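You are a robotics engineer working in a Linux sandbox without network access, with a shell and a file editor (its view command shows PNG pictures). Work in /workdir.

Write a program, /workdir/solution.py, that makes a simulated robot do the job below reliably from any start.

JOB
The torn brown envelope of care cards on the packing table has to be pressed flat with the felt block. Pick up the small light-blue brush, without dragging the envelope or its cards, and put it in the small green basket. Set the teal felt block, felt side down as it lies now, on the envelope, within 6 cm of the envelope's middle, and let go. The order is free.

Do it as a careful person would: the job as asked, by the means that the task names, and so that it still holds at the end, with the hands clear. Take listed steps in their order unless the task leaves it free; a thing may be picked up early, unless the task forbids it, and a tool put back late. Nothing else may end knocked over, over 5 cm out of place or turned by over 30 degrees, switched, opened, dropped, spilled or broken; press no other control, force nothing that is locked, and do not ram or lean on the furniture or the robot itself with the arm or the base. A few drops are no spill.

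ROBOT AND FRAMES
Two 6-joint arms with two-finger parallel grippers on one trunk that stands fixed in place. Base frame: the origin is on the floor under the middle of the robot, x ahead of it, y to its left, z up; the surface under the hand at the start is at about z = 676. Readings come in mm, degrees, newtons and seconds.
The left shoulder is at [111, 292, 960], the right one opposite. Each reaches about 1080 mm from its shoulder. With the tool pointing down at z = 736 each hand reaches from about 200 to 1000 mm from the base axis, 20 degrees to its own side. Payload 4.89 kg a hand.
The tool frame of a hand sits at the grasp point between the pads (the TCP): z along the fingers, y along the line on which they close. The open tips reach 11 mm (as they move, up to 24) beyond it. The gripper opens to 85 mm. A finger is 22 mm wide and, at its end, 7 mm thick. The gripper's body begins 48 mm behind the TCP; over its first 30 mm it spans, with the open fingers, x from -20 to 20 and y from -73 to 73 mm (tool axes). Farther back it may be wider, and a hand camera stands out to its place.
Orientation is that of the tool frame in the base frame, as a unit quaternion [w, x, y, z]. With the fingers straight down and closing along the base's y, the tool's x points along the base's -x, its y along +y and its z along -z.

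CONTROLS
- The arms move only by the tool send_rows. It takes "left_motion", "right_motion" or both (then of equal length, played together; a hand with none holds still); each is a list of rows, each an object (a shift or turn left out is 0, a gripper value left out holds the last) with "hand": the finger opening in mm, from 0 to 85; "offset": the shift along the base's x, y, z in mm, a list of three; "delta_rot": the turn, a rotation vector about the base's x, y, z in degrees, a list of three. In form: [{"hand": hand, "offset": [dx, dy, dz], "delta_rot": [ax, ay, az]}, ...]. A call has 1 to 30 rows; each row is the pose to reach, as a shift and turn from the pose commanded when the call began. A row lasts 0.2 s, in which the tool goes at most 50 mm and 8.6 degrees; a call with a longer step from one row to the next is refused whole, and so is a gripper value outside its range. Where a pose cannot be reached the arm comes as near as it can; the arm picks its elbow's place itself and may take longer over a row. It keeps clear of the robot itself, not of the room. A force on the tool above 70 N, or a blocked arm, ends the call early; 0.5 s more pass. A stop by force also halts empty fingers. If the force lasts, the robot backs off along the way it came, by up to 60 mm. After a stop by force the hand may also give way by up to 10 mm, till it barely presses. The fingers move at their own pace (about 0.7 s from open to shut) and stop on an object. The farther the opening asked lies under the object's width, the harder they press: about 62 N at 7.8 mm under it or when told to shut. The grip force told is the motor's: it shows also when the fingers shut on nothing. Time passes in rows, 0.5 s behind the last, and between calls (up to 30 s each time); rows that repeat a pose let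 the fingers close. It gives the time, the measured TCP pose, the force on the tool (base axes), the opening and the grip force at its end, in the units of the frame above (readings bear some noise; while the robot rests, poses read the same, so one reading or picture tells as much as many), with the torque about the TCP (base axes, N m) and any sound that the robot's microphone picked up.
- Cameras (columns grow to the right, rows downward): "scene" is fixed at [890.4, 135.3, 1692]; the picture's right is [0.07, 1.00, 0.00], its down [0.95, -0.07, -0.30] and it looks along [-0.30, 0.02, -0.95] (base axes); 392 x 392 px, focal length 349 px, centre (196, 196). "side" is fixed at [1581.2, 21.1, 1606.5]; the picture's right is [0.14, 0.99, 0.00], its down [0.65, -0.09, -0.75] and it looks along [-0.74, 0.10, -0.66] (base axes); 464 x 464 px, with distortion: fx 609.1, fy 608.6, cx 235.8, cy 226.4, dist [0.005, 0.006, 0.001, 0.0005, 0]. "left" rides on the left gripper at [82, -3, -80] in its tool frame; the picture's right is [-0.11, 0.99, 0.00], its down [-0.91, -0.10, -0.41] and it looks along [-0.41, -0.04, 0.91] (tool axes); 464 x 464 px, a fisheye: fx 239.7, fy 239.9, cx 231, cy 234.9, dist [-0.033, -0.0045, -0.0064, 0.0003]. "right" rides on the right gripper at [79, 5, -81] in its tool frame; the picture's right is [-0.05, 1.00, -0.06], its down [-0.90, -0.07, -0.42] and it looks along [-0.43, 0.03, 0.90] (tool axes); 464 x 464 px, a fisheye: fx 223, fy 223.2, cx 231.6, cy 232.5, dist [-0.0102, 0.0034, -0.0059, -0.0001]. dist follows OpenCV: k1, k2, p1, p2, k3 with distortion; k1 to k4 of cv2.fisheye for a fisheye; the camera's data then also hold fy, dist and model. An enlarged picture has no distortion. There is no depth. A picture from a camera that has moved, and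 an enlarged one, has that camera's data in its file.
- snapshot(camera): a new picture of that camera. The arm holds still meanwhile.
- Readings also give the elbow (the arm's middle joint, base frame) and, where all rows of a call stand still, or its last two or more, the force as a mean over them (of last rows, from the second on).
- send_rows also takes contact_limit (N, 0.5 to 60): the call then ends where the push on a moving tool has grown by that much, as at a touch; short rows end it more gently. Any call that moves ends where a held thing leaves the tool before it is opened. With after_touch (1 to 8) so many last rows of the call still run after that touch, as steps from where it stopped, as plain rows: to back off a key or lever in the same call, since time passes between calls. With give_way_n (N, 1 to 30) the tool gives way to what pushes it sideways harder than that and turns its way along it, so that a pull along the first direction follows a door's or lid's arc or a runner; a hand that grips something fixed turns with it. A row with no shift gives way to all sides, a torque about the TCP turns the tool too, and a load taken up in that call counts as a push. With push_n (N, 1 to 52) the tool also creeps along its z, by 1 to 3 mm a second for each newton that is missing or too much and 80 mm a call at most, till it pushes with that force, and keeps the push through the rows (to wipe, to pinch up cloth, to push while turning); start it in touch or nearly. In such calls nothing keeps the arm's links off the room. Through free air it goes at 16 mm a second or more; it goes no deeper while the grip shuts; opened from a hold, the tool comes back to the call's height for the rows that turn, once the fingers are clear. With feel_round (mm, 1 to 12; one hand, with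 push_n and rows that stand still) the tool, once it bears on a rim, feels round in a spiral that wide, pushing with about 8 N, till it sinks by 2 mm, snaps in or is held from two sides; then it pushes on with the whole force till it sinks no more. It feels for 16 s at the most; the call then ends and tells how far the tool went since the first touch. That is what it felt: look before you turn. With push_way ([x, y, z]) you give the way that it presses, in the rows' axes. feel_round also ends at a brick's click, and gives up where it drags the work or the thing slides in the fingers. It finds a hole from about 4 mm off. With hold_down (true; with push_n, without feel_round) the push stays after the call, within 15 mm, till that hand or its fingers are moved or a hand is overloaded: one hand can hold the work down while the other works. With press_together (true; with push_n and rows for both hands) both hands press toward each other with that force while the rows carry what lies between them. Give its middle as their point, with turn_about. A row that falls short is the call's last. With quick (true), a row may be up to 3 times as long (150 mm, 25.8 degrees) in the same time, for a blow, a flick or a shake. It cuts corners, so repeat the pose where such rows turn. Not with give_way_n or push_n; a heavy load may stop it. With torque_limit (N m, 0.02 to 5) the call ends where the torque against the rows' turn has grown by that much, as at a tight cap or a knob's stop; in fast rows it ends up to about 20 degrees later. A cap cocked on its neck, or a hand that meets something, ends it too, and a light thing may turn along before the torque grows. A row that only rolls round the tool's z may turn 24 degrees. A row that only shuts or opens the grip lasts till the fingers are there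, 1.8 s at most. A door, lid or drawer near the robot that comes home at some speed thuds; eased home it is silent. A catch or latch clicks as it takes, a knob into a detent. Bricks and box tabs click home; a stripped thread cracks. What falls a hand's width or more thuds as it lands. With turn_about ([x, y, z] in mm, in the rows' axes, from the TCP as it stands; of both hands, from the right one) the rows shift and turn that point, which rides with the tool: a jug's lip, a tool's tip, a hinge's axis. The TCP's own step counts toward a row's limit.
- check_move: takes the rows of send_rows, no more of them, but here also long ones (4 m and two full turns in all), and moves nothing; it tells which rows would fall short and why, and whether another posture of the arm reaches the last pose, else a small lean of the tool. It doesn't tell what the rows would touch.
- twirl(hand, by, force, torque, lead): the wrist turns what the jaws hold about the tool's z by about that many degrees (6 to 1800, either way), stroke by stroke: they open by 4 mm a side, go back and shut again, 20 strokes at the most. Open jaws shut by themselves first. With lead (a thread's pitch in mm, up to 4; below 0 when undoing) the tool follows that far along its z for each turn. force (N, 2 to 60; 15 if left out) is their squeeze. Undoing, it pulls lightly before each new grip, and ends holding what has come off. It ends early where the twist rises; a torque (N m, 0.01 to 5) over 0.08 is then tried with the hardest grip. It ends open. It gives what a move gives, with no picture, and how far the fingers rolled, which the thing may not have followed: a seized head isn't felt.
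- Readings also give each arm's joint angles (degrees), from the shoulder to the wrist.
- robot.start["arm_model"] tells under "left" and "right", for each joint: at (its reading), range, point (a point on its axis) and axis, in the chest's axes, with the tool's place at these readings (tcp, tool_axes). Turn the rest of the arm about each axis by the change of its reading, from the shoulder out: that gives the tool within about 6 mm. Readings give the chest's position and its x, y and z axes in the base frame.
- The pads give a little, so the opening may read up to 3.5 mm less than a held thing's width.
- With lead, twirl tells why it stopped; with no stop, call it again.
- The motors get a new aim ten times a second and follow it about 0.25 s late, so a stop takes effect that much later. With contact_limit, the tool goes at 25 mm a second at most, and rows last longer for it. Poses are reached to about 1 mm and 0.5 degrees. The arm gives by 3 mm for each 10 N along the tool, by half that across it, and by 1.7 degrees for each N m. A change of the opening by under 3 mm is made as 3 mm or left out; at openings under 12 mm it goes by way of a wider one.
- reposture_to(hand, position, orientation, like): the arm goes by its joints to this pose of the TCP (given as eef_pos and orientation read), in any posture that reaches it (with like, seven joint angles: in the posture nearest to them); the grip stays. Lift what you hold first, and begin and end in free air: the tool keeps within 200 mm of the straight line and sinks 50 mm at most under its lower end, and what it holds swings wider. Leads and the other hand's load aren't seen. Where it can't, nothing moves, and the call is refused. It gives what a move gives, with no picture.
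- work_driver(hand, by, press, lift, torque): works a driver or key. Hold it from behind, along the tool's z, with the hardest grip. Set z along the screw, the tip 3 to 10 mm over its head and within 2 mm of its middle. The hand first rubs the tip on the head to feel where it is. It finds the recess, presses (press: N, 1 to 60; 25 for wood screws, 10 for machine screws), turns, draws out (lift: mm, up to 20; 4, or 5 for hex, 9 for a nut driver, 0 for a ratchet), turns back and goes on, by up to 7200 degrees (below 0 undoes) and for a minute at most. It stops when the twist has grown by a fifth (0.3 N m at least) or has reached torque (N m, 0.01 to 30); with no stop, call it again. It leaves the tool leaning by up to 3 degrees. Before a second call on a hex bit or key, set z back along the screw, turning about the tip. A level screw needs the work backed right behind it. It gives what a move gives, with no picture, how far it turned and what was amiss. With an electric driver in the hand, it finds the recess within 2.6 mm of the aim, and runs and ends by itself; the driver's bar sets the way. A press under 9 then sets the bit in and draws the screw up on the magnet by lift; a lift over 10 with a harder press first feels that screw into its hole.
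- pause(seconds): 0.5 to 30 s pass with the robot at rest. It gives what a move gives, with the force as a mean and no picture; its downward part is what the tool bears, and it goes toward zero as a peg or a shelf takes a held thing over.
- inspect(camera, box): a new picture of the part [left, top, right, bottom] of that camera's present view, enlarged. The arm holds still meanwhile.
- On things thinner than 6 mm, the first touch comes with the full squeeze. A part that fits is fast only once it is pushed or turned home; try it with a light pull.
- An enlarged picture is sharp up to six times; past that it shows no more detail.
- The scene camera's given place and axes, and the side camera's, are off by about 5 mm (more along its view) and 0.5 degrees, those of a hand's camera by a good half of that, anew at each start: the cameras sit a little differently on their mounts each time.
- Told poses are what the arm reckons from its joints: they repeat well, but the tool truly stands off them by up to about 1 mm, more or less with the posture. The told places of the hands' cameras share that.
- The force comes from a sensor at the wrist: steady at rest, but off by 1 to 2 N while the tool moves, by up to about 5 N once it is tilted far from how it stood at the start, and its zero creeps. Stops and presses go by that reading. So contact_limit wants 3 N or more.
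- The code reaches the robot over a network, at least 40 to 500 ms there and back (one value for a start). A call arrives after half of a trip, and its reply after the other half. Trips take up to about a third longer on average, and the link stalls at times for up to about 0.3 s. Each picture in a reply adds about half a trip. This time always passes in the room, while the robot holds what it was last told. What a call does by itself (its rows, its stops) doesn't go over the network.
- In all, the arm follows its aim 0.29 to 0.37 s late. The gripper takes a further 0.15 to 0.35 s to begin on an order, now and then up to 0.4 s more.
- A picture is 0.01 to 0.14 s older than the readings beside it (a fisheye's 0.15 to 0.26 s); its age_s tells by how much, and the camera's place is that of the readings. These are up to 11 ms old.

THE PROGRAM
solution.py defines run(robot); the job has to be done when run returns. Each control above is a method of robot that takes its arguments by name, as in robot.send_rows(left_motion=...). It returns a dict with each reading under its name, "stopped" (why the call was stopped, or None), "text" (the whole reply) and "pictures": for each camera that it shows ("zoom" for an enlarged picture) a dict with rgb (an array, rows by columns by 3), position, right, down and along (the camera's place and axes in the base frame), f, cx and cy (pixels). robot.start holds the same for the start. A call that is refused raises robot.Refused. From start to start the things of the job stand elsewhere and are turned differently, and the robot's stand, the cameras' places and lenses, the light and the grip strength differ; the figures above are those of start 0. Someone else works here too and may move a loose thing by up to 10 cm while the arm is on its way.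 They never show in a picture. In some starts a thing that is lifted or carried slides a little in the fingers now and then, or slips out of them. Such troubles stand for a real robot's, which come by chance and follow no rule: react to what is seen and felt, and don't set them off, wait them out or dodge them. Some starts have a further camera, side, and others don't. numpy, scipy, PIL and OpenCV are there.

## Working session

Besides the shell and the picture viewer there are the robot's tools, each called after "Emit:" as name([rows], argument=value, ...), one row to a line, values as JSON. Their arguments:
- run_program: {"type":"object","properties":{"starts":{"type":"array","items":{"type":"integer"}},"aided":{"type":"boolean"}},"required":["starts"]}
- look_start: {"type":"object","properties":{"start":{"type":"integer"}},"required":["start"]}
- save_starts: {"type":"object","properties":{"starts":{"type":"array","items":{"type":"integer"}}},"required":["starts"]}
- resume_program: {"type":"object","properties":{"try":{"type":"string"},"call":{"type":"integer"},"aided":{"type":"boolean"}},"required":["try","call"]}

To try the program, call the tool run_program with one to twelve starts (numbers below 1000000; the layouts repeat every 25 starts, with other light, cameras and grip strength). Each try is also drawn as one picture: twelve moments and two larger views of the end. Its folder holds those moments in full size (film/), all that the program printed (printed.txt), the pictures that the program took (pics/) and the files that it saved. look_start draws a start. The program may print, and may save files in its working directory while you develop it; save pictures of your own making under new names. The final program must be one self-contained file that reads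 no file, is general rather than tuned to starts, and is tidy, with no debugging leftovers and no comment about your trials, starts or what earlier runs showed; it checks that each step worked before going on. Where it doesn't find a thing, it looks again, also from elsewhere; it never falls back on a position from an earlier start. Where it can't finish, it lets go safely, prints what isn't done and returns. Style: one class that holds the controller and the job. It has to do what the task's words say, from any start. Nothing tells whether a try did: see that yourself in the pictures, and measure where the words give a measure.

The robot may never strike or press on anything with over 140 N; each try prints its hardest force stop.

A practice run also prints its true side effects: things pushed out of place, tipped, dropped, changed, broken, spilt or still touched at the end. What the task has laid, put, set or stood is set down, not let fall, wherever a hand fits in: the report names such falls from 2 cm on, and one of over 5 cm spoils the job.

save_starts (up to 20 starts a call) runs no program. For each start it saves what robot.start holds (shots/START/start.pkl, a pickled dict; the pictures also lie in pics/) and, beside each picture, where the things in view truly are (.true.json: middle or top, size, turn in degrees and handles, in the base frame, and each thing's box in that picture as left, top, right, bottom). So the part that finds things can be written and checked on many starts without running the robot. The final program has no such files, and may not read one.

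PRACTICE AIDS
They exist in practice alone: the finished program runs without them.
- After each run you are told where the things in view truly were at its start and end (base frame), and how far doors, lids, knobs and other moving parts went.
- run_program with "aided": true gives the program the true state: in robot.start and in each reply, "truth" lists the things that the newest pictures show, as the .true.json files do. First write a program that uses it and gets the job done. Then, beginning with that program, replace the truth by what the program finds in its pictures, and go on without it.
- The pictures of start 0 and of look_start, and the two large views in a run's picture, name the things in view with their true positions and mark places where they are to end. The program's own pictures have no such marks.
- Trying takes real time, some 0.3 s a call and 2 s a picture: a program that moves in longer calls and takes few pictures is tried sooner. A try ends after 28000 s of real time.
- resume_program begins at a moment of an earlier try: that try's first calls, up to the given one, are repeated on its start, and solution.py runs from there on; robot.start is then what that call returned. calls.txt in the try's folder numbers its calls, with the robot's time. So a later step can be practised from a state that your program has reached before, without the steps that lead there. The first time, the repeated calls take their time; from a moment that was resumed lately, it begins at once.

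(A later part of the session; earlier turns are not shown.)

```bash
cd /workdir/dev; ls; wc -l p*.py; cat p1_base.py
```

```text
a.py
aided.py
b.py
build.sh
col.py
ed.py
ev.py
geo.py
ml.py
mv.py
o1.txt
o2.txt
o3.txt
o4.txt
off.py
p1_base.py
p2_room.py
p3_job.py
p3_old.py
p4_log.py
p5_sab.py
pics
shape.py
sm.py
sweep.py
tf.py
tv.py
  312 p1_base.py
   69 p2_room.py
  720 p3_job.py
  677 p3_old.py
   38 p4_log.py
   48 p5_sab.py
 1864 total
"""Put the small blue brush in the green basket and set the felt block on the envelope.

Units are mm, degrees and newtons, in the robot's base frame. A thing is a namespace with
kind, at (its middle, or the middle of the brush's head, at the height of its foot), yaw,
pitch (how far it droops), roll (which face is down) and scale (against the nominal size).
"""
import itertools
from collections import defaultdict
from types import SimpleNamespace

import cv2
import numpy as np
from scipy.optimize import minimize
from scipy.spatial import cKDTree
from scipy.spatial.transform import Rotation

HANDS = ('left', 'right')
OTHER = {'left': 'right', 'right': 'left'}
AHEAD, LEFT, UP = np.eye(3)

# Nominal sizes; the scale of each thing is measured in the pictures.
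HEAD, TUFT, HANDLE = 39.0, 29.0, 103.5    # brush: head and tuft across, head's axis to handle's end
BLOCK = np.array([105.0, 38.6, 36.0])
FELT = 16.0
BASKET = np.array([187.0, 147.5, 57.5])
BASKET_FLOOR = np.array([153.0, 115.0, 4.5])
ENVELOPE = np.array([250.0, 177.0])
PIVOT = 19 * UP                           # the point about which a thing pitches and rolls
PAPER = 1.5                               # the envelope's thickness under a thing

# Per kind: radius, height of its outline, turn that maps it on itself, ways to lie, grain of a fine
# view, width of the band round its outline in which contrast counts, and least score of a sighting.
KINDS = {
    'brush': SimpleNamespace(radius=125, height=13, period=360, rolls=(0, 180, 100, -100), grain=0.8, band=6, least=0.5),
    'block': SimpleNamespace(radius=70, height=30, period=180, rolls=(0, 90, -90), grain=0.8, band=8, least=0.62),
    'basket': SimpleNamespace(radius=135, height=55, period=180, rolls=(0,), grain=1.4, band=12, least=0.68),
    'envelope': SimpleNamespace(radius=175, height=1, period=180, rolls=(0,), grain=1.8, band=9, least=0.58),
    'fingertips': SimpleNamespace(radius=3, height=0, grain=0.3, band=3),
}
GOALS = {'brush': 'basket', 'block': 'envelope'}
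CARRIED = tuple(GOALS)

WORK_MIDDLE, WORK_HALF = (690, 0), 480    # the square in front of the robot that the arms can serve
OPEN, SQUEEZE, LET_GO = 85, 8, 14         # finger openings: widest, under a held thing's width, over it
HOVER, CLEAR = 100, 12                    # height for looking at a thing, room left round a carried one
SLIDE, DROOP = 12, {'brush': 30, 'block': 18}   # how far a held thing may sink and swing between two looks
STRIDE, CREEP = 36, 5                     # lengths of a row in free air and near things
TOUCH, SETTLE = 4, 25                     # forces: one that counts as a touch, one that seats a tipped block


# ---------------------------------------------------------------- geometry

def turn(axis, angle):
    return cv2.Rodrigues(np.radians(angle) * axis)[0]


def wrap(angle, period=360):
    return (angle + period / 2) % period - period / 2


def unit(vector):
    return vector / np.linalg.norm(vector)


def apart(a, b):
    """Distance between two places, seen from above."""
    return float(np.hypot(a[0] - b[0], a[1] - b[1]))


def changed(thing, **fields):
    return SimpleNamespace(**{**vars(thing), **fields})


def tool_frame(yaw, lean=0):
    """Fingers down, leant about their closing line, with the hand camera on the side opposite yaw."""
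    return turn(UP, yaw) @ turn(LEFT, -lean) @ np.diag([-1.0, 1.0, -1.0])


def tip_reach(opening):
    """How far the fingertips, which swing on an arc, reach beyond the TCP."""
    return 24.0 - 57.15 * (1 - np.sqrt(1 - (opening / 114.3 - 0.092) ** 2))


def ring(length, width, z, corner=None, count=6):
    """Points round a level rectangle with round corners; a circle if corner is left out."""
    corner = width / 2 if corner is None else corner
    angle = (np.arange(4 * count) + 0.5) * np.pi / (2 * count)
    way = np.c_[np.cos(angle), np.sin(angle)]
    flat = np.sign(way) * [length / 2 - corner, width / 2 - corner] + corner * way
    return np.c_[flat, np.full(len(flat), z)]


def nominal_parts():
    """For each kind, the convex parts that show its colour."""
    angle = np.arange(8) * np.pi / 4
    cuts = [np.c_[np.full(8, x), y + wide * np.cos(angle), z + high * np.sin(angle)]
            for x, y, z, wide, high in ((15, -3, 9, 12.5, 7), (33, -5, 8.5, 6, 6), (58, -5.8, 8.5, 6, 6),
                                        (88, -2, 7.5, 4.7, 4.7), (97, -1, 6.5, 6, 2.5), (HANDLE, -1, 6.5, 2, 2))]
    head = np.r_[ring(32, 32, 0), ring(HEAD, HEAD, 12), ring(38, 38, 17)]
    return {
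        'brush': [head] + [np.r_[a, b] for a, b in zip(cuts, cuts[1:])],
        'tuft': [np.r_[ring(TUFT, TUFT, 17), ring(TUFT, TUFT, 38)]],
        'block': [np.r_[ring(*BLOCK[:2], FELT, 3, 2), ring(*BLOCK[:2] - 2.2, BLOCK[2] - 1, 3, 2)]],
        'basket': [np.r_[ring(*BASKET_FLOOR[:2] + 4, 0, 16), ring(*BASKET[:2], BASKET[2] - 2, 24)]],
        'envelope': [ring(*ENVELOPE, 1, 1, 1)],
        'fingertips': [np.r_[ring(19, 13, 0, 0.5, 1), ring(19, 13, 37, 0.5, 1)],
                       np.r_[ring(12, 23, 4, 0.5, 1), ring(12, 27, 37, 0.5, 1)]],
    }


PARTS = nominal_parts()


def lying(kind, at, yaw, scale=1.0):
    return SimpleNamespace(kind=kind, at=at, yaw=yaw, pitch=0, roll=0, scale=scale)


def attitude(thing):
    return turn(UP, thing.yaw) @ turn(LEFT, thing.pitch) @ turn(AHEAD, thing.roll)


def placed(thing, points):
    """Points of a nominal shape, carried to where the thing is."""
    return thing.at + thing.scale * ((points - PIVOT) @ attitude(thing).T + PIVOT)


def rolled(thing, roll, height):
    """The thing lying on another face at that height, with its coloured part where it was."""
    other = changed(thing, roll=roll, pitch=8 if roll and thing.kind == 'brush' else 0)
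    middle = KINDS[thing.kind].height * UP
    return changed(other, at=np.r_[(thing.at + placed(thing, middle) - placed(other, middle))[:2], height])


def gripper_balls(opening, camera):
    """Balls (x, y, z, radius) in the tool frame that fill the fingers, the gripper and its camera."""
    tip, half = tip_reach(opening), opening / 2
    finger = [(x, half + 4, tip - back, 5.5) for x in (-6, 6) for back in (5, 14)]
    finger += [(x, half + 6, tip - back, 8) for x in (-4, 4) for back in (23, 34)]
    finger += [(x, half + y, tip - 46, 11) for x in (-7, 7) for y in (9, 23)]
    finger += [(x, half * 0.6 + y, tip - 66, 13) for x in (-7, 7) for y in (12, 36)]
    finger += [(0, half * 0.25 + y, -72, 22) for y in (10, 40)]
    body = [(0, 0, -100, 38), (0, 0, -140, 42), (0, 0, -190, 45), (*camera, 26), (*(camera * 0.6 - 45 * UP), 16)]
    return np.array(finger + [(x, -y, z, r) for x, y, z, r in finger] + body)


# ---------------------------------------------------------------- pictures

def project(picture, points):
    """Pixel places of points, and which of them lie in the picture."""
    rays = points - picture['position']
    x, y, z = (rays @ picture[axis] for axis in ('right', 'down', 'along'))
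    if picture.get('model') == 'fisheye':
        off = np.maximum(np.hypot(x, y), 1e-9)
        angle = np.arctan2(off, z)
        factor = angle * np.polyval([*picture['dist'][::-1], 1], angle ** 2) / off
        inside = angle < 1.0
    else:
        factor, inside = 1 / np.maximum(z, 1), z > 1
        if 'dist' in picture:
            square = np.minimum((x * x + y * y) * factor ** 2, 1)
            factor = factor * (1 + picture['dist'][0] * square + picture['dist'][1] * square ** 2)
    column = picture['f'] * x * factor + picture['cx'] - 0.5
    row = picture.get('fy', picture['f']) * y * factor + picture['cy'] - 0.5
    rows, columns = picture['rgb'].shape[:2]
    inside &= (column > 0) & (column < columns - 1) & (row > 0) & (row < rows - 1)
    return np.stack([column, row], -1).astype(np.float32), inside


def make_view(picture, balls):
    """A picture with layers: log red/green, log blue/green, log green, and 1 where no ball hides the room."""
    free = np.ones(picture['rgb'].shape[:2], np.float32)
    circle = ring(2, 2, 0, count=3)[:, :2]
    for ball in balls:
        ray, radius = ball[:3] - picture['position'], 1.15 * ball[3] + 1
        if np.linalg.norm(ray) > 1.3 * radius and unit(ray) @ picture['along'] > 0.3:
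            across = unit(np.cross(ray, picture['down']))
            rim = ball[:3] + radius * circle @ np.array([across, np.cross(unit(ray), across)])
            cv2.fillConvexPoly(free, cv2.convexHull(project(picture, rim)[0]).astype(np.int32), 0)
    red, green, blue = cv2.split(np.log(cv2.GaussianBlur(picture['rgb'].astype(np.float32), (0, 0), 0.7) + 6))
    return {**picture, 'balls': balls, 'layers': cv2.merge([red - green, blue - green, green, free])}


def level_grid(middle, half, grain):
    """A square of points on the level of middle, rows along x and columns along y."""
    steps = grain * np.arange(-int(half / grain), int(half / grain) + 1)
    return middle + steps[:, None, None] * AHEAD + steps[None, :, None] * LEFT


def from_above(view, grid):
    """The view's red, blue and light layers at the grid's points, and where they are seen."""
    pixels, inside = project(view, grid)
    red, blue, light, free = cv2.split(cv2.remap(view['layers'], pixels, None, cv2.INTER_LINEAR))
    return red, blue, light, (inside & (free > 0.99)).astype(np.float32)


def blur(image, seen, sigma):
    return cv2.GaussianBlur(image * seen, (0, 0), sigma) / (cv2.GaussianBlur(seen, (0, 0), sigma) + 1e-4)


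def ramp(value, zero, one):
    return np.clip((value - zero) / (one - zero), 0, 1)


def likeness(kind, view, grid):
    """How much each grid point looks like that kind (-1 to 1), the same against its surroundings, and what is seen."""
    red, blue, light, seen = from_above(view, grid)
    grain = grid[1, 0, 0] - grid[0, 0, 0]
    band = KINDS[kind].band / grain
    if kind == 'brush':
        cool = ramp(red - 0.4 * blue, 0.22, -0.12)
        like = cool * ramp(red + blue, -0.55, -0.3) * ramp(red - blue, -0.75, -0.5) * ramp(light, 4.0, 4.6)
    elif kind == 'block':
        teal = 0.4 * ramp(red, 0.15, 0.0) + 0.6 * ramp(red, -0.1, -0.6)
        like = teal * ramp(blue - 0.4 * red, -0.12, 0.0) * ramp(blue, 0.2, 0.08) * ramp(light, 3.4, 3.9)
    elif kind == 'basket':
        green = 0.5 * ramp(red, 0.18, 0.03) + 0.5 * ramp(red + blue, -0.05, -0.3) * ramp(red, 0.1, -0.05)
        like = green * ramp(blue - 0.4 * red, 0.25, 0.12) * ramp(light, 5.2, 4.8)
        size = int(7 / grain) * 2 + 1
        like = cv2.morphologyEx(like * seen, cv2.MORPH_CLOSE, cv2.getStructuringElement(cv2.MORPH_ELLIPSE, (size, size)))
    elif kind == 'envelope':
        pale = np.clip(light, 3.8, None) - 2 * np.clip(red, 0.1, 0.6)
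        like = ramp(pale - blur(pale, seen, 2 * band), -0.07, 0.07) * (0.5 + 0.5 * ramp(red - blue, 0.1, 0.25))
    else:
        warm, lit = np.percentile(red - blue, 75), np.percentile(light, 60)
        like = np.maximum(ramp(red - blue, 0.6 * warm, 0.6 * warm - 0.12), ramp(light, lit - 0.2, lit - 0.5))
    like = (2 * like - 1).astype(np.float32)
    return like, (like - blur(like, seen, band)) * seen, seen


def silhouette(thing, eye, grid):
    """The grid points that the thing's coloured parts cover, as seen from eye (0 to 1)."""
    grain, corner = grid[1, 0, 0] - grid[0, 0, 0], grid[0, 0]
    parts = [(placed(thing, part), 255) for part in PARTS[thing.kind]]
    if thing.kind == 'brush':
        foot, face = placed(thing, np.array([0 * UP, 17 * UP]))
        if (eye - face) @ (face - foot) > 0:
            parts.append((placed(thing, PARTS['tuft'][0]), 0))
    fine = np.zeros((3 * len(grid), 3 * len(grid)), np.uint8)
    for points, value in parts:
        cast = eye + (points - eye) * ((eye[2] - corner[2]) / np.maximum(eye[2] - points[:, 2:], 5))
        cells = ((cast - corner)[:, 1::-1] * 3 / grain + 1) * 16
        cv2.fillConvexPoly(fine, cv2.convexHull(cells.astype(np.int32)), value, cv2.LINE_8, 4)
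    return cv2.resize(fine, grid.shape[:2], interpolation=cv2.INTER_AREA).astype(np.float32) / 255


def fit(guess, view, free=('x', 'y', 'yaw')):
    """Adjust the free measures of a guess till its outline matches the view.

    The result tells how well it matches (quality, up to 1) and how much of it is in view (shown).
    """
    kind = KINDS[guess.kind]
    middle = placed(changed(guess, pitch=0, roll=0), np.array([42.0 * (guess.kind == 'brush'), 0, kind.height]))
    grid = level_grid(middle, kind.radius + 25 - apart(middle, guess.at), kind.grain)
    like, contrast, seen = likeness(guess.kind, view, grid)

    def varied(steps):
        step = defaultdict(float, zip(free, steps))
        return changed(guess, at=guess.at + kind.band / 2 * np.array([step['x'], step['y'], step['z']]),
                       yaw=guess.yaw + 4 * step['yaw'], pitch=guess.pitch + 6 * step['pitch'],
                       scale=float(np.clip(guess.scale + 0.05 * step['scale'], 0.78, 1.25)))

    best = minimize(lambda steps: -float((silhouette(varied(steps), view['position'], grid) * contrast).sum()),
                    np.zeros(len(free)), method='Nelder-Mead',
                    options={'initial_simplex': np.eye(len(free) + 1, len(free), -1),
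                             'xatol': 0.04, 'fatol': 2, 'maxfev': 220})
    thing = varied(best.x)
    mask = silhouette(thing, view['position'], grid)
    edge = mask - cv2.GaussianBlur(mask, (0, 0), kind.band / kind.grain)
    weight = float((np.abs(edge) * seen).sum()) + 1e-6
    return changed(thing, quality=float((edge * like * seen).sum()) / weight,
                   shown=weight / (float(np.abs(edge).sum()) + 1e-3))


def best_fit(starts, view, free):
    return max((fit(start, view, free) for start in starts), key=lambda thing: thing.quality)


def score(thing, view):
    """How far to trust a fitted thing; one on its side has to show its grey tuft or felt where they belong."""
    def colour(first, last):
        pixels = project(view, placed(thing, np.linspace(first, last, 15)))[0]
        return np.median(cv2.remap(view['layers'], pixels[None], None, cv2.INTER_LINEAR)[0], axis=0)

    doubt = 0
    if thing.roll and thing.kind == 'brush':
        tuft, handle = colour((-8, 0, 30), (8, 0, 30)), colour((25, -4, 9), (70, -4, 9))
        doubt = 0.05 + 0.25 * ramp(apart(tuft, handle), 0.3, 0.45)
    elif thing.roll:
        felt, back = colour((-40, 0, 6), (40, 0, 6)), colour((-40, 0, 27), (40, 0, 27))
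        doubt = 0.05 + 0.25 * max(ramp(felt[0] - felt[1], 0.2, 0.4), ramp(felt[2] - back[2], -0.1, 0.1))
    return float(thing.quality * np.sqrt(thing.shown) - doubt)


def guesses(name, view, middle, half, scales, count=3):
    """The likeliest places for a thing of that kind within half of middle, which is at its foot's height."""
    kind = KINDS[name]
    grain = 2.5 * kind.grain
    grid = level_grid(middle + kind.height * UP, half + kind.radius, grain)
    contrast = likeness(name, view, grid)[1]
    patch = level_grid(kind.height * UP, kind.radius, grain)
    found = []
    for yaw, scale in itertools.product(range(0, kind.period, 9), scales):
        thing = lying(name, np.zeros(3), yaw, scale)
        match = cv2.matchTemplate(contrast, silhouette(thing, 1e5 * UP, patch), cv2.TM_CCORR)
        _, peak, _, (column, row) = cv2.minMaxLoc(match)
        place = grid[row + len(patch) // 2, column + len(patch) // 2] - kind.height * UP
        found.append((peak / scale, changed(thing, at=place)))
    kept = []
    for _, thing in sorted(found, key=lambda item: -item[0]):
        if len(kept) < count and all(apart(thing.at, other.at) > 0.3 * kind.radius for other in kept):
            kept.append(thing)
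    return kept
```

```bash
cd /workdir/dev; cat p2_room.py; sed -n 1,420p p3_job.py
```

```text
def table_height(views):
    """The level at which the wood's grain falls together in the views, and how well it does (up to 1)."""
    scores = {}
    for z in range(520, 920, 4):
        grid = level_grid(np.array([*WORK_MIDDLE, z], float), WORK_HALF, 5)
        grains = []
        for view in views:
            red, blue, light, seen = from_above(view, grid)
            wood = cv2.erode(seen * (red > 0) * (red - blue > 0.3), np.ones((3, 3)))
            grains.append((np.clip(blur(light, wood, 1) - blur(light, wood, 4), -0.08, 0.08) * wood, wood))
        scores[z] = np.mean([(a * b).sum() / np.sqrt((a * a * in_b).sum() * (b * b * in_a).sum() + 1e-2)
                             for (a, in_a), (b, in_b) in itertools.combinations(grains, 2)])
    best = max(scores, key=scores.get)
    return float(best), float(scores[best])


def pillow_points(views, table):
    """Points that fill the large pale things, with heights counted from the table."""
    grain = 12
    grid = level_grid(np.array([*WORK_MIDDLE, table + 45]), WORK_HALF + 250, grain)
    pale, other = np.zeros((2, len(grid), len(grid)), bool)
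    for view in views:
        red, blue, light, seen = from_above(view, grid)
        white = (red < 0.14) & (red > -0.3) & (red - blue < 0.3) & (light > 4.0)
        pale |= white & (seen > 0)
        other |= ~white & (seen > 0)
    filled = cv2.morphologyEx((pale & ~other & (grid[..., 0] > 300)).astype(np.uint8), cv2.MORPH_OPEN, np.ones((2, 2)))
    shapes = [c for c in cv2.findContours(filled, cv2.RETR_EXTERNAL, cv2.CHAIN_APPROX_SIMPLE)[0]
              if cv2.contourArea(c) * grain ** 2 > 12000]
    foot = cv2.dilate(cv2.drawContours(np.zeros_like(filled), shapes, -1, 1, -1), np.ones((3, 3)))
    inward = np.clip(grain * (cv2.distanceTransform(foot, cv2.DIST_L2, 3) - 1), 0, 150)[foot > 0]
    top = 55 + 85 * np.sin(inward / 150 * np.pi / 2)
    return np.vstack([np.c_[grid[foot > 0][:, :2], share * top] for share in (0.4, 0.7, 1)])


def balls_of(thing):
    """Balls (x, y, z, radius) that fill the brush or the block."""
    if thing.kind == 'brush':
        balls = [(0, 0, 11, 20), (0, 0, 28, 18), (24, -4, 9, 11)]
        balls += [(x, np.interp(x, (60, 100), (-6, -1)), 8, 7) for x in range(35, 100, 9)]
    else:
        balls = [(x, y, z, 14) for x in np.linspace(-42, 42, 7) for y in (-9, 9) for z in (11, 25)]
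    balls = np.array(balls, float)
    return np.c_[placed(thing, balls[:, :3]), thing.scale * balls[:, 3]]


def shell(balls):
    """Points round the balls."""
    return np.vstack([balls[:, :3] + 0.8 * balls[:, 3:] * way for way in np.r_[np.eye(3), -np.eye(3)]])


def surface_points(thing):
    """Points on the basket's wall, or round the brush or the block."""
    if thing.kind != 'basket':
        return shell(balls_of(thing))
    floor, rim = ring(*BASKET_FLOOR, 14), ring(*BASKET[:2] - 12, BASKET[2], 18)
    loops = [floor + share * (rim - floor) for share in np.linspace(0, 1, 10)] + [ring(*BASKET, 24)]
    return placed(thing, np.vstack([np.linspace(a, b, int(apart(a, b) / 5) + 2)
                                    for loop in loops for a, b in zip(loop, np.roll(loop, 1, 0))]))


def within(points, thing, size):
    """Whether, seen from above, all points lie in a rectangle of that nominal size on the thing."""
    local = (np.atleast_2d(points) - thing.at) @ turn(UP, thing.yaw)
    return bool((np.abs(local[:, :2]) < thing.scale * size[:2] / 2).all())


class Job:
    """Controls the robot and does the job."""

    def __init__(self, robot):
        self.robot = robot
        self.now = dict(robot.start)
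        self.fixed_cameras = [name for name in robot.start['pictures'] if name not in HANDS]
        self.arms = {hand: self.measure_arm(hand) for hand in HANDS}
        self.hand = HANDS[0]        # the hand at work
        self.load = None            # what that hand holds, and the tool's pose when it was last seen
        self.table = None
        self.pillows = np.zeros((0, 3))
        self.things = {}            # where each thing was last seen
        self.mistaken = []          # sightings that a closer look did not bear out
        self.done = set()

    # ------------------------------------------------------------ the arms

    def pose(self, hand=None):
        hand = hand or self.hand
        w, x, y, z = self.now[hand + '_orientation']
        return np.array(self.now[hand + '_eef_pos'], float), Rotation.from_quat([x, y, z, w]).as_matrix()

    def opening(self, hand=None):
        return float(np.clip(self.now[(hand or self.hand) + '_grip_width'], 0, OPEN))

    def measure_arm(self, hand):
        """Link lengths and the camera's place on the tool, from the start readings."""
        model = self.robot.start['arm_model'][hand]
        point, axis = np.array(model['point']), np.array(model['axis'])
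        x, _, z = np.array(model['tool_axes'])
        hinge, sense = axis[1], np.sign(axis[6] @ z)
        link = unit(np.cross(z, hinge))
        place, frame = self.pose(hand)
        return SimpleNamespace(
            base=point[0] + self.now['chest position'], side=(point[5] - point[0]) @ hinge,
            upper=np.linalg.norm(np.cross(point[3] - point[1], hinge)),
            fore=np.linalg.norm(np.cross(point[4] - point[3], hinge)),
            link=(point[6] - point[5]) @ link, tool=(model['tcp'] - point[5]) @ z, sense=sense,
            zero=model['at'][6] - sense * np.degrees(np.arctan2(np.cross(link, x) @ z, link @ x)),
            camera=(self.robot.start['pictures'][hand]['position'] - place) @ frame,
            camera_error=np.zeros(3), camera_trust=0.4)

    def posture(self, hand, place, frame):
        """How the arm stands for a tool pose; slack is what the elbow could still stretch."""
        arm, x, z = self.arms[hand], frame[:, 0], frame[:, 2]
        wrist = place - arm.tool * z - arm.base
        heading = np.arctan2(wrist[1], wrist[0]) - np.arcsin(np.clip(arm.side / np.hypot(*wrist[:2]), -1, 1))
        hinge = np.array([-np.sin(heading), np.cos(heading), 0])
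        link = unit(np.cross(z, hinge))
        span = wrist - arm.link * link - arm.side * hinge
        roll = wrap(arm.zero + arm.sense * np.degrees(np.arctan2(-link @ frame[:, 1], link @ x)))
        slack = arm.upper + arm.fore - np.linalg.norm(span)
        return SimpleNamespace(heading=np.degrees(heading), hinge=hinge, wrist=wrist, span=span, roll=roll,
                               slack=slack, possible=3 < slack < 600 and abs(roll) < 171)

    def strain(self, hand, place, frame):
        """A cost for working at this pose and over it: infinite out of reach, nil well inside it."""
        cost = 0
        for rise in (0, HOVER):
            posture = self.posture(hand, place + rise * UP, frame)
            if not posture.possible:
                return np.inf
            cost = max(cost, 0.8 * (30 - posture.slack), 0.2 * (posture.slack - 480), 0.5 * (abs(posture.roll) - 160))
        return cost

    def arm_balls(self, hand, place, frame, opening):
        """Balls that fill the gripper and the arm at a tool pose."""
        arm, posture = self.arms[hand], self.posture(hand, place, frame)
        gripper = gripper_balls(opening, arm.camera)
        length = np.linalg.norm(posture.span)
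        along = (length ** 2 + arm.upper ** 2 - arm.fore ** 2) / (2 * length)
        across = np.sqrt(max(arm.upper ** 2 - along ** 2, 0))
        elbow = (along * posture.span + across * np.cross(posture.span, posture.hinge)) / length
        aside = arm.side * posture.hinge
        links = ((aside, elbow + aside, 9, 58), (elbow, posture.span, 10, 46),
                 (posture.span, posture.span + aside, 4, 48), (posture.span + aside, posture.wrist, 3, 48))
        return np.vstack([np.c_[place + gripper[:, :3] @ frame.T, gripper[:, 3]]]
                         + [np.c_[arm.base + np.linspace(a, b, n), np.full(n, r)] for a, b, n, r in links])

    def way(self, start, end, step):
        """Tool poses from start to end, one for each row, that keep the elbow and the wrist in their ranges."""
        arm = self.arms[self.hand]
        first, last = self.posture(self.hand, *start), self.posture(self.hand, *end)
        change = Rotation.from_matrix(end[1] @ start[1].T).as_quat()
        by_joints = arm.sense * (first.roll - last.roll) + last.heading - first.heading
        yaw = by_joints + wrap(2 * np.degrees(np.arctan2(change[2], change[3])) - by_joints)
        lean = Rotation.from_matrix(turn(UP, -yaw) @ end[1] @ start[1].T).as_rotvec(degrees=True)

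        def between(share):
            frame = turn(UP, share * yaw) @ turn(lean, share) @ start[1]
            outward, hinge, _ = turn(UP, first.heading + share * (last.heading - first.heading)).T
            place = arm.base + arm.side * hinge + arm.link * unit(np.cross(frame[:, 2], hinge)) + arm.tool * frame[:, 2]
            rise = start[0][2] + share * (end[0][2] - start[0][2]) - place[2]
            reach = (1 - share) * np.hypot(*first.span[:2]) + share * np.hypot(*last.span[:2])
            most = np.sqrt(max((arm.upper + arm.fore - 3.5) ** 2 - rise ** 2, 0))
            return place + rise * UP + min(reach, most) * outward, frame

        length = 8 * np.linalg.norm(np.diff([between(i / 8)[0] for i in range(9)], axis=0), axis=1).max()
        count = int(max(length / step, (abs(yaw) + np.linalg.norm(lean)) / 8))
        shares = np.cumsum([0.3, 0.65, *[1] * count, 0.65, 0.3] if step > CREEP else [1] * (count + 1))
        return [between(share) for share in shares / shares[-1]]

    # ------------------------------------------------------------ moving

    @staticmethod
    def rows(start, poses):
        return [{'offset': (place - start[0]).tolist(),
                 'delta_rot': Rotation.from_matrix(frame @ start[1].T).as_rotvec(degrees=True).tolist()}
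                for place, frame in poses]

    def send(self, rows, **limits):
        """Play rows with the hand at work; true if nothing stopped them."""
        reply = self.robot.send_rows(**{self.hand + '_motion': rows}, **limits)
        self.now.update(reply)
        return not reply['stopped']

    def follow(self, poses, opening=None, **limits):
        """Go through the poses; true if the tool got to the last one unhindered."""
        start = self.pose()
        for first in range(0, len(poses), 30):
            part = poses[first:first + 30]
            rows = self.rows(start, part)
            if opening is not None:
                rows[0]['hand'] = float(opening)
            if not self.send(rows, **limits) or np.linalg.norm(self.pose()[0] - part[-1][0]) > 6:
                return False
            start = self.pose()
        return True

    def grip(self, opening):
        self.send([{'hand': float(np.clip(opening, 0, OPEN))}, {}, {}])

    def move(self, place, frame, step, opening=None):
        return self.follow(self.way(self.pose(), (place, frame), step), opening)

    def rise(self, height, step=20):
        place, frame = self.pose()
        return self.move(place + height * UP, frame, step)

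    def feel_down(self, place, frame, slow, force=TOUCH):
        """Sink to a pose, slowly over the last stretch; true if something was met on the way."""
        here = self.pose()
        near = (place + min(slow, max(here[0][2] - place[2] - 1, 0)) * UP, frame)
        return not self.follow(self.way(here, near, CREEP) + self.way(near, (place, frame), 2), contact_limit=force)

    def obstacles(self, hand, without=None):
        """Points on the pillows, on the things of the job and on the other arm where it parks."""
        points = [surface_points(thing) for name, thing in self.things.items() if name not in ('envelope', without)]
        other = self.arm_balls(OTHER[hand], *self.parking(OTHER[hand]), OPEN) + [0, 0, 0, 25]
        return cKDTree(np.vstack([shell(other), self.pillows + self.table * UP, *points]))

    @staticmethod
    def gap(obstacles, balls):
        """The least distance between the balls and the obstacles, up to 40."""
        return min(40.0, float((obstacles.query(balls[:, :3], distance_upper_bound=100)[0] - balls[:, 3]).min()))

    def carried(self, place, frame):
        """The held thing when the tool is at that pose."""
        thing, spin = self.load.thing, frame @ self.load.frame.T
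        yaw, pitch, roll = Rotation.from_matrix(spin @ attitude(thing)).as_euler('ZYX', degrees=True)
        pivot = place + spin @ (placed(thing, PIVOT) - self.load.place)
        return changed(thing, at=pivot - thing.scale * PIVOT, yaw=yaw, pitch=pitch, roll=roll)

    def load_balls(self, place, frame):
        """Balls that fill the held thing at that pose of the tool, also if it sags in the fingers."""
        thing = self.carried(place, frame)
        sagged = [changed(thing, at=thing.at - share * SLIDE * UP, pitch=thing.pitch + share * DROOP[thing.kind])
                  for share in (0, 0.5, 1)]
        return np.vstack([balls_of(each) for each in sagged])

    def headroom(self, place, frame):
        """How far the held thing is over the table at that pose of the tool, even if it sags."""
        balls = self.load_balls(place, frame)
        return float((balls[:, 2] - balls[:, 3]).min()) - self.table

    def room_along(self, poses, obstacles):
        """The room that the arm and its load have on a way; the arm has to keep 10 mm more."""
        opening = self.opening() if self.load else OPEN
        balls = [self.arm_balls(self.hand, *pose, opening) + [0, 0, 0, 10] for pose in poses]
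        balls += [self.load_balls(*pose) for pose in poses if self.load]
        beyond = any(not self.posture(self.hand, *pose).possible for pose in poses[3:])
        return self.gap(obstacles, np.vstack(balls)) - 100 * beyond

    def route(self, place, frame):
        """The lowest way to a pose that is clear of the things on the table, else the clearest one."""
        obstacles = self.obstacles(self.hand, without=self.load and self.load.thing.kind)
        start, end, best = self.pose(), (place, frame), None
        detours = (0, 70, -70, 140, -140) if self.load else (0,)
        for rise, aside in sorted(itertools.product((0, 30, 60, 100, 150, 220), detours),
                                  key=lambda choice: 5 * choice[0] + abs(choice[1])):
            up, over = (start[0] + rise * UP, start[1]), (place + max(0, start[0][2] + rise - place[2]) * UP, frame)
            if start[0][2] - place[2] > 150 > rise:
                up, over = start, (place + (rise + 60) * UP, frame)
            across = self.way(up, over, STRIDE)
            if aside:
                middle = across[len(across) // 2]
                middle = (middle[0] + aside * unit(np.cross(UP, place - start[0] + 1e-3)), middle[1])
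                across = self.way(up, middle, STRIDE) + self.way(middle, over, STRIDE)
            room = self.room_along(across, obstacles)
            if best is None or room > best[0] + 2:
                best = (room, up, across, over)
            if room >= CLEAR - 2:
                break
        _, up, poses, over = best
        if up[0][2] > start[0][2]:
            poses = self.way(start, up, STRIDE) + poses
        if over[0][2] > place[2]:
            poses = poses + self.way(over, end, STRIDE)
        return poses

    def travel(self, place, frame, opening=None):
        return self.follow(self.route(place, frame), opening)

    def in_reach(self, poses):
        """Ask the robot, which also minds its own body, whether the hand can go through the poses."""
        picked = [poses[i] for i in np.linspace(0, len(poses) - 1, min(len(poses), 16)).round().astype(int)]
        reply = self.robot.check_move(**{self.hand + '_motion': self.rows(self.pose(), picked)})
        return 'fall short' not in reply['text']

    def parking(self, hand):
        """A pose high up on the hand's own side, with its camera on the table."""
        return np.array([480, np.copysign(330, self.arms[hand].base[1]), self.table + 400]), tool_frame(0)

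    def parked(self, hand):
        return np.linalg.norm(self.pose(hand)[0] - self.parking(hand)[0]) < 40

    def park(self, *hands):
        for hand in hands:
            if not self.parked(hand):
                self.hand = hand
                self.travel(*self.parking(hand), OPEN)

    def engage(self, hand):
        """Make this the hand at work, with the other one out of its way."""
        self.park(OTHER[hand])
        self.hand = hand

    # ------------------------------------------------------------ looking

    def view_of(self, camera, picture):
        """A view in which the robot is left out, and a hand camera's mount error is undone."""
        if camera in HANDS:
            error = self.pose(camera)[1] @ self.arms[camera].camera_error
            picture = {**picture, 'position': picture['position'] - error}
        balls = [self.arm_balls(hand, *self.pose(hand), self.opening(hand)) for hand in HANDS]
        return make_view(picture, np.vstack(balls))

    def look(self, camera=None):
        camera = camera or self.hand
        return self.view_of(camera, self.robot.snapshot(camera=camera)['pictures'][camera])

    def look_past_load(self):
        """See how the held thing hangs now, and return the hand camera's view without it."""
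        view, held = self.look(), self.carried(*self.pose())
        if held.kind == 'brush':
            seen = best_fit([changed(held, pitch=held.pitch + more) for more in (0, 20, 40)], view, ('yaw', 'pitch'))
            if seen.quality > KINDS['brush'].least and seen.pitch > held.pitch + 6:
                held = self.load.thing = seen
                self.load.place, self.load.frame = self.pose()
        return make_view(view, np.r_[view['balls'], balls_of(held)])

    def enlarged(self, places):
        """Enlarged views of these places from the fixed cameras."""
        views = []
        for camera, place in itertools.product(self.fixed_cameras, places):
            whole = self.robot.start['pictures'][camera]
            pixel, inside = project(whole, place)
            size = min(whole['rgb'].shape[:2])
            half = int(min(230 * whole['f'] / np.linalg.norm(place - whole['position']), size / 2))
            if inside:
                column, row = (int(value) for value in np.clip(pixel, half, size - half))
                reply = self.robot.inspect(camera=camera, box=[column - half, row - half, column + half, row + half])
                views.append(self.view_of(camera, reply['pictures']['zoom']))
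        return views

    def find(self, name, views, near=None, leniency=0.0):
        """Look for a thing in the views, round near or all over the table, and note it if it is there."""
        kind, known = KINDS[name], self.things.get(name)
        middle = np.array([*(WORK_MIDDLE if near is None else near[:2]), self.table])
        found = []
        for view in views:
            starts = guesses(name, view, middle, WORK_HALF if near is None else 170,
                             [known.scale] if known else [0.9, 1.0, 1.1])
            if known and near is not None:
                starts.append(known)
            for start, roll in itertools.product(starts, kind.rolls):
                thing = fit(rolled(start, roll, self.support(start.at) if name in CARRIED else self.table), view)
                if not roll and thing.shown > 0.97 and thing.quality > 0.3:
                    thing = fit(thing, view, ('x', 'y', 'yaw', 'scale'))
                thing.score = score(thing, view)
                if near is None and any(old.kind == name and apart(old.at, thing.at) < 30 for old in self.mistaken):
                    thing.score -= 0.2
                found.append(thing)
        best = max(found, key=lambda thing: thing.score, default=None)
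        if not best or best.score < kind.least - leniency:
            return None
        self.things[name] = best
        return best

    def track(self, name, views, leniency=0.0):
        return self.find(name, views, self.things[name].at, leniency)

    def support(self, place):
        """The height of what a thing at that place lies on."""
        basket, envelope = self.things.get('basket'), self.things.get('envelope')
        if basket and within(place, basket, BASKET_FLOOR):
            return self.table + BASKET_FLOOR[2] * basket.scale
        return self.table + PAPER * bool(envelope and within(place, envelope, ENVELOPE + 40))

    def look_over(self, place):
        """Bring a hand camera over a place, or as near as it gets, and return its view."""
        options, obstacles = [], {hand: self.obstacles(hand) for hand in HANDS}
        for hand, yaw, lean, short in itertools.product(HANDS, range(0, 360, 30), (0, -25), (0, 80, 160)):
            arm, frame = self.arms[hand], tool_frame(yaw, lean)
            eye = np.r_[place[:2] - short * unit((place - arm.base)[:2]), self.table + 310]
            pose = (eye - frame @ arm.camera, frame)
            posture = self.posture(hand, *pose)
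            if posture.possible and abs(posture.roll) < 160:
                swing = abs(posture.roll - self.posture(hand, *self.pose(hand)).roll)
                crowding = self.crowding(self.gap(obstacles[hand], self.arm_balls(hand, *pose, OPEN)))
                options.append((short - lean + 0.2 * swing + crowding + 100 * self.parked(hand), hand, pose))
        if not options:
            return []
        _, hand, pose = min(options, key=lambda option: option[0])
        self.engage(hand)
        self.travel(*pose, OPEN)
        return [self.look()]

    def vantages(self, name, last):
        """Sets of views in which to seek a thing, from the cheapest to a sweep of the whole table."""
        spots = [np.array([WORK_MIDDLE[0] + x, WORK_MIDDLE[1] + y, self.table])
                 for x in (-190, 170) for y in (0, 300, -300)]
        if last is not None:
            yield self.enlarged([last])
            yield self.look_over(last)
        yield [self.look(camera) for camera in (*self.fixed_cameras, *HANDS)]
        self.park(*HANDS)
        yield self.enlarged(spots) if name == 'brush' else [self.look(camera) for camera in self.fixed_cameras]
        for spot in spots:
            yield self.look_over(spot)

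    def search(self, name, hint=None):
        """Find a thing whose place is not known, looking from more and more places."""
        seen = []
        for views in self.vantages(name, hint):
            seen += views
            if self.find(name, views):
                return
        if not self.find(name, seen, leniency=0.17):
            raise RuntimeError(f'the {name} is nowhere to be seen')

    # ------------------------------------------------------------ getting to know the place

    def survey(self):
        """Find the table's rough height, the pillows and the four things of the job."""
        views = [self.view_of(*item) for item in self.robot.start['pictures'].items()]
        table, match = table_height(views)
        if match < 0.22:
            for hand in HANDS:
                self.hand = hand
                self.rise(60)
            views += [self.look(camera) for camera in (*self.fixed_cameras, *HANDS)]
            table, match = table_height(views)
            if match < 0.12:
                raise RuntimeError('the table is not recognised')
        self.table, self.pillows = table, pillow_points(views, table)
        for name in ('basket', 'envelope', 'block'):
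            if not self.find(name, views):
                self.search(name)
        self.search('brush', self.things['envelope'].at)

    def calibrate_camera(self):
        """Measure the hand camera's mount error on the shut fingertips, with the tool upright."""
        arm, (place, frame) = self.arms[self.hand], self.pose()
        tips = lying('fingertips', place + tip_reach(0) * frame[:, 2], np.degrees(np.arctan2(frame[1, 0], frame[0, 0])))
        starts = [changed(tips, at=tips.at + [x, y, 0]) for x in (-3, 3) for y in (-3, 3)]
        seen = best_fit(starts, make_view(self.look(), ()), ('x', 'y'))
        if seen.quality > arm.camera_trust and apart(seen.at, tips.at) < 10:
            arm.camera_error = arm.camera_error + (seen.at - tips.at) @ frame
            arm.camera_trust = seen.quality

    def bare_spot(self, tried):
        """A place of free table between the basket and the envelope that the upright hand can touch."""
        envelope, obstacles, frame = self.things['envelope'], self.obstacles(self.hand), tool_frame(0)
        middle = (self.things['basket'].at + envelope.at) / 2
        options = []
        for x, y in itertools.product(range(-150, 31, 30), range(-60, 181, 30)):
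            place = np.array([middle[0] + x, middle[1] + y, self.table + tip_reach(0)])
            if not within(place, envelope, ENVELOPE + 100) and all(apart(place, old) > 50 for old in tried):
                room = self.gap(obstacles, self.arm_balls(self.hand, place, frame, 0) + [0, 0, 0, 20])
                options.append((0.1 * np.hypot(x, y) - room + self.strain(self.hand, place, frame), place))
        return min(options, key=lambda option: option[0])[1], frame

    def touch_table(self):
        """Get the table's exact height with a light touch of the shut fingers."""
        tried = []
        for _ in range(5):
            place, frame = self.bare_spot(tried)
            tried.append(place)
            if not self.travel(place + 90 * UP, frame, 0):
                continue
            self.calibrate_camera()
            view = self.look()
            for name in ('basket', 'block'):
                self.find(name, [view], place)
            if self.gap(self.obstacles(self.hand), self.arm_balls(self.hand, place, frame, 0)) < 8:
                continue
            met = self.feel_down(place - 35 * UP, frame, 60) and self.bears(place - 35 * UP, frame)
            height = self.pose()[0][2] - tip_reach(0)
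            self.rise(100)
            if met and height < self.table + 24:
                for thing in self.things.values():
                    thing.at[2] += height - self.table
                self.table = height
                return
        raise RuntimeError('the table could not be felt')

    def bears(self, place, frame):
        """After a touch, sink on toward the pose to tell a firm support from a false alarm."""
```

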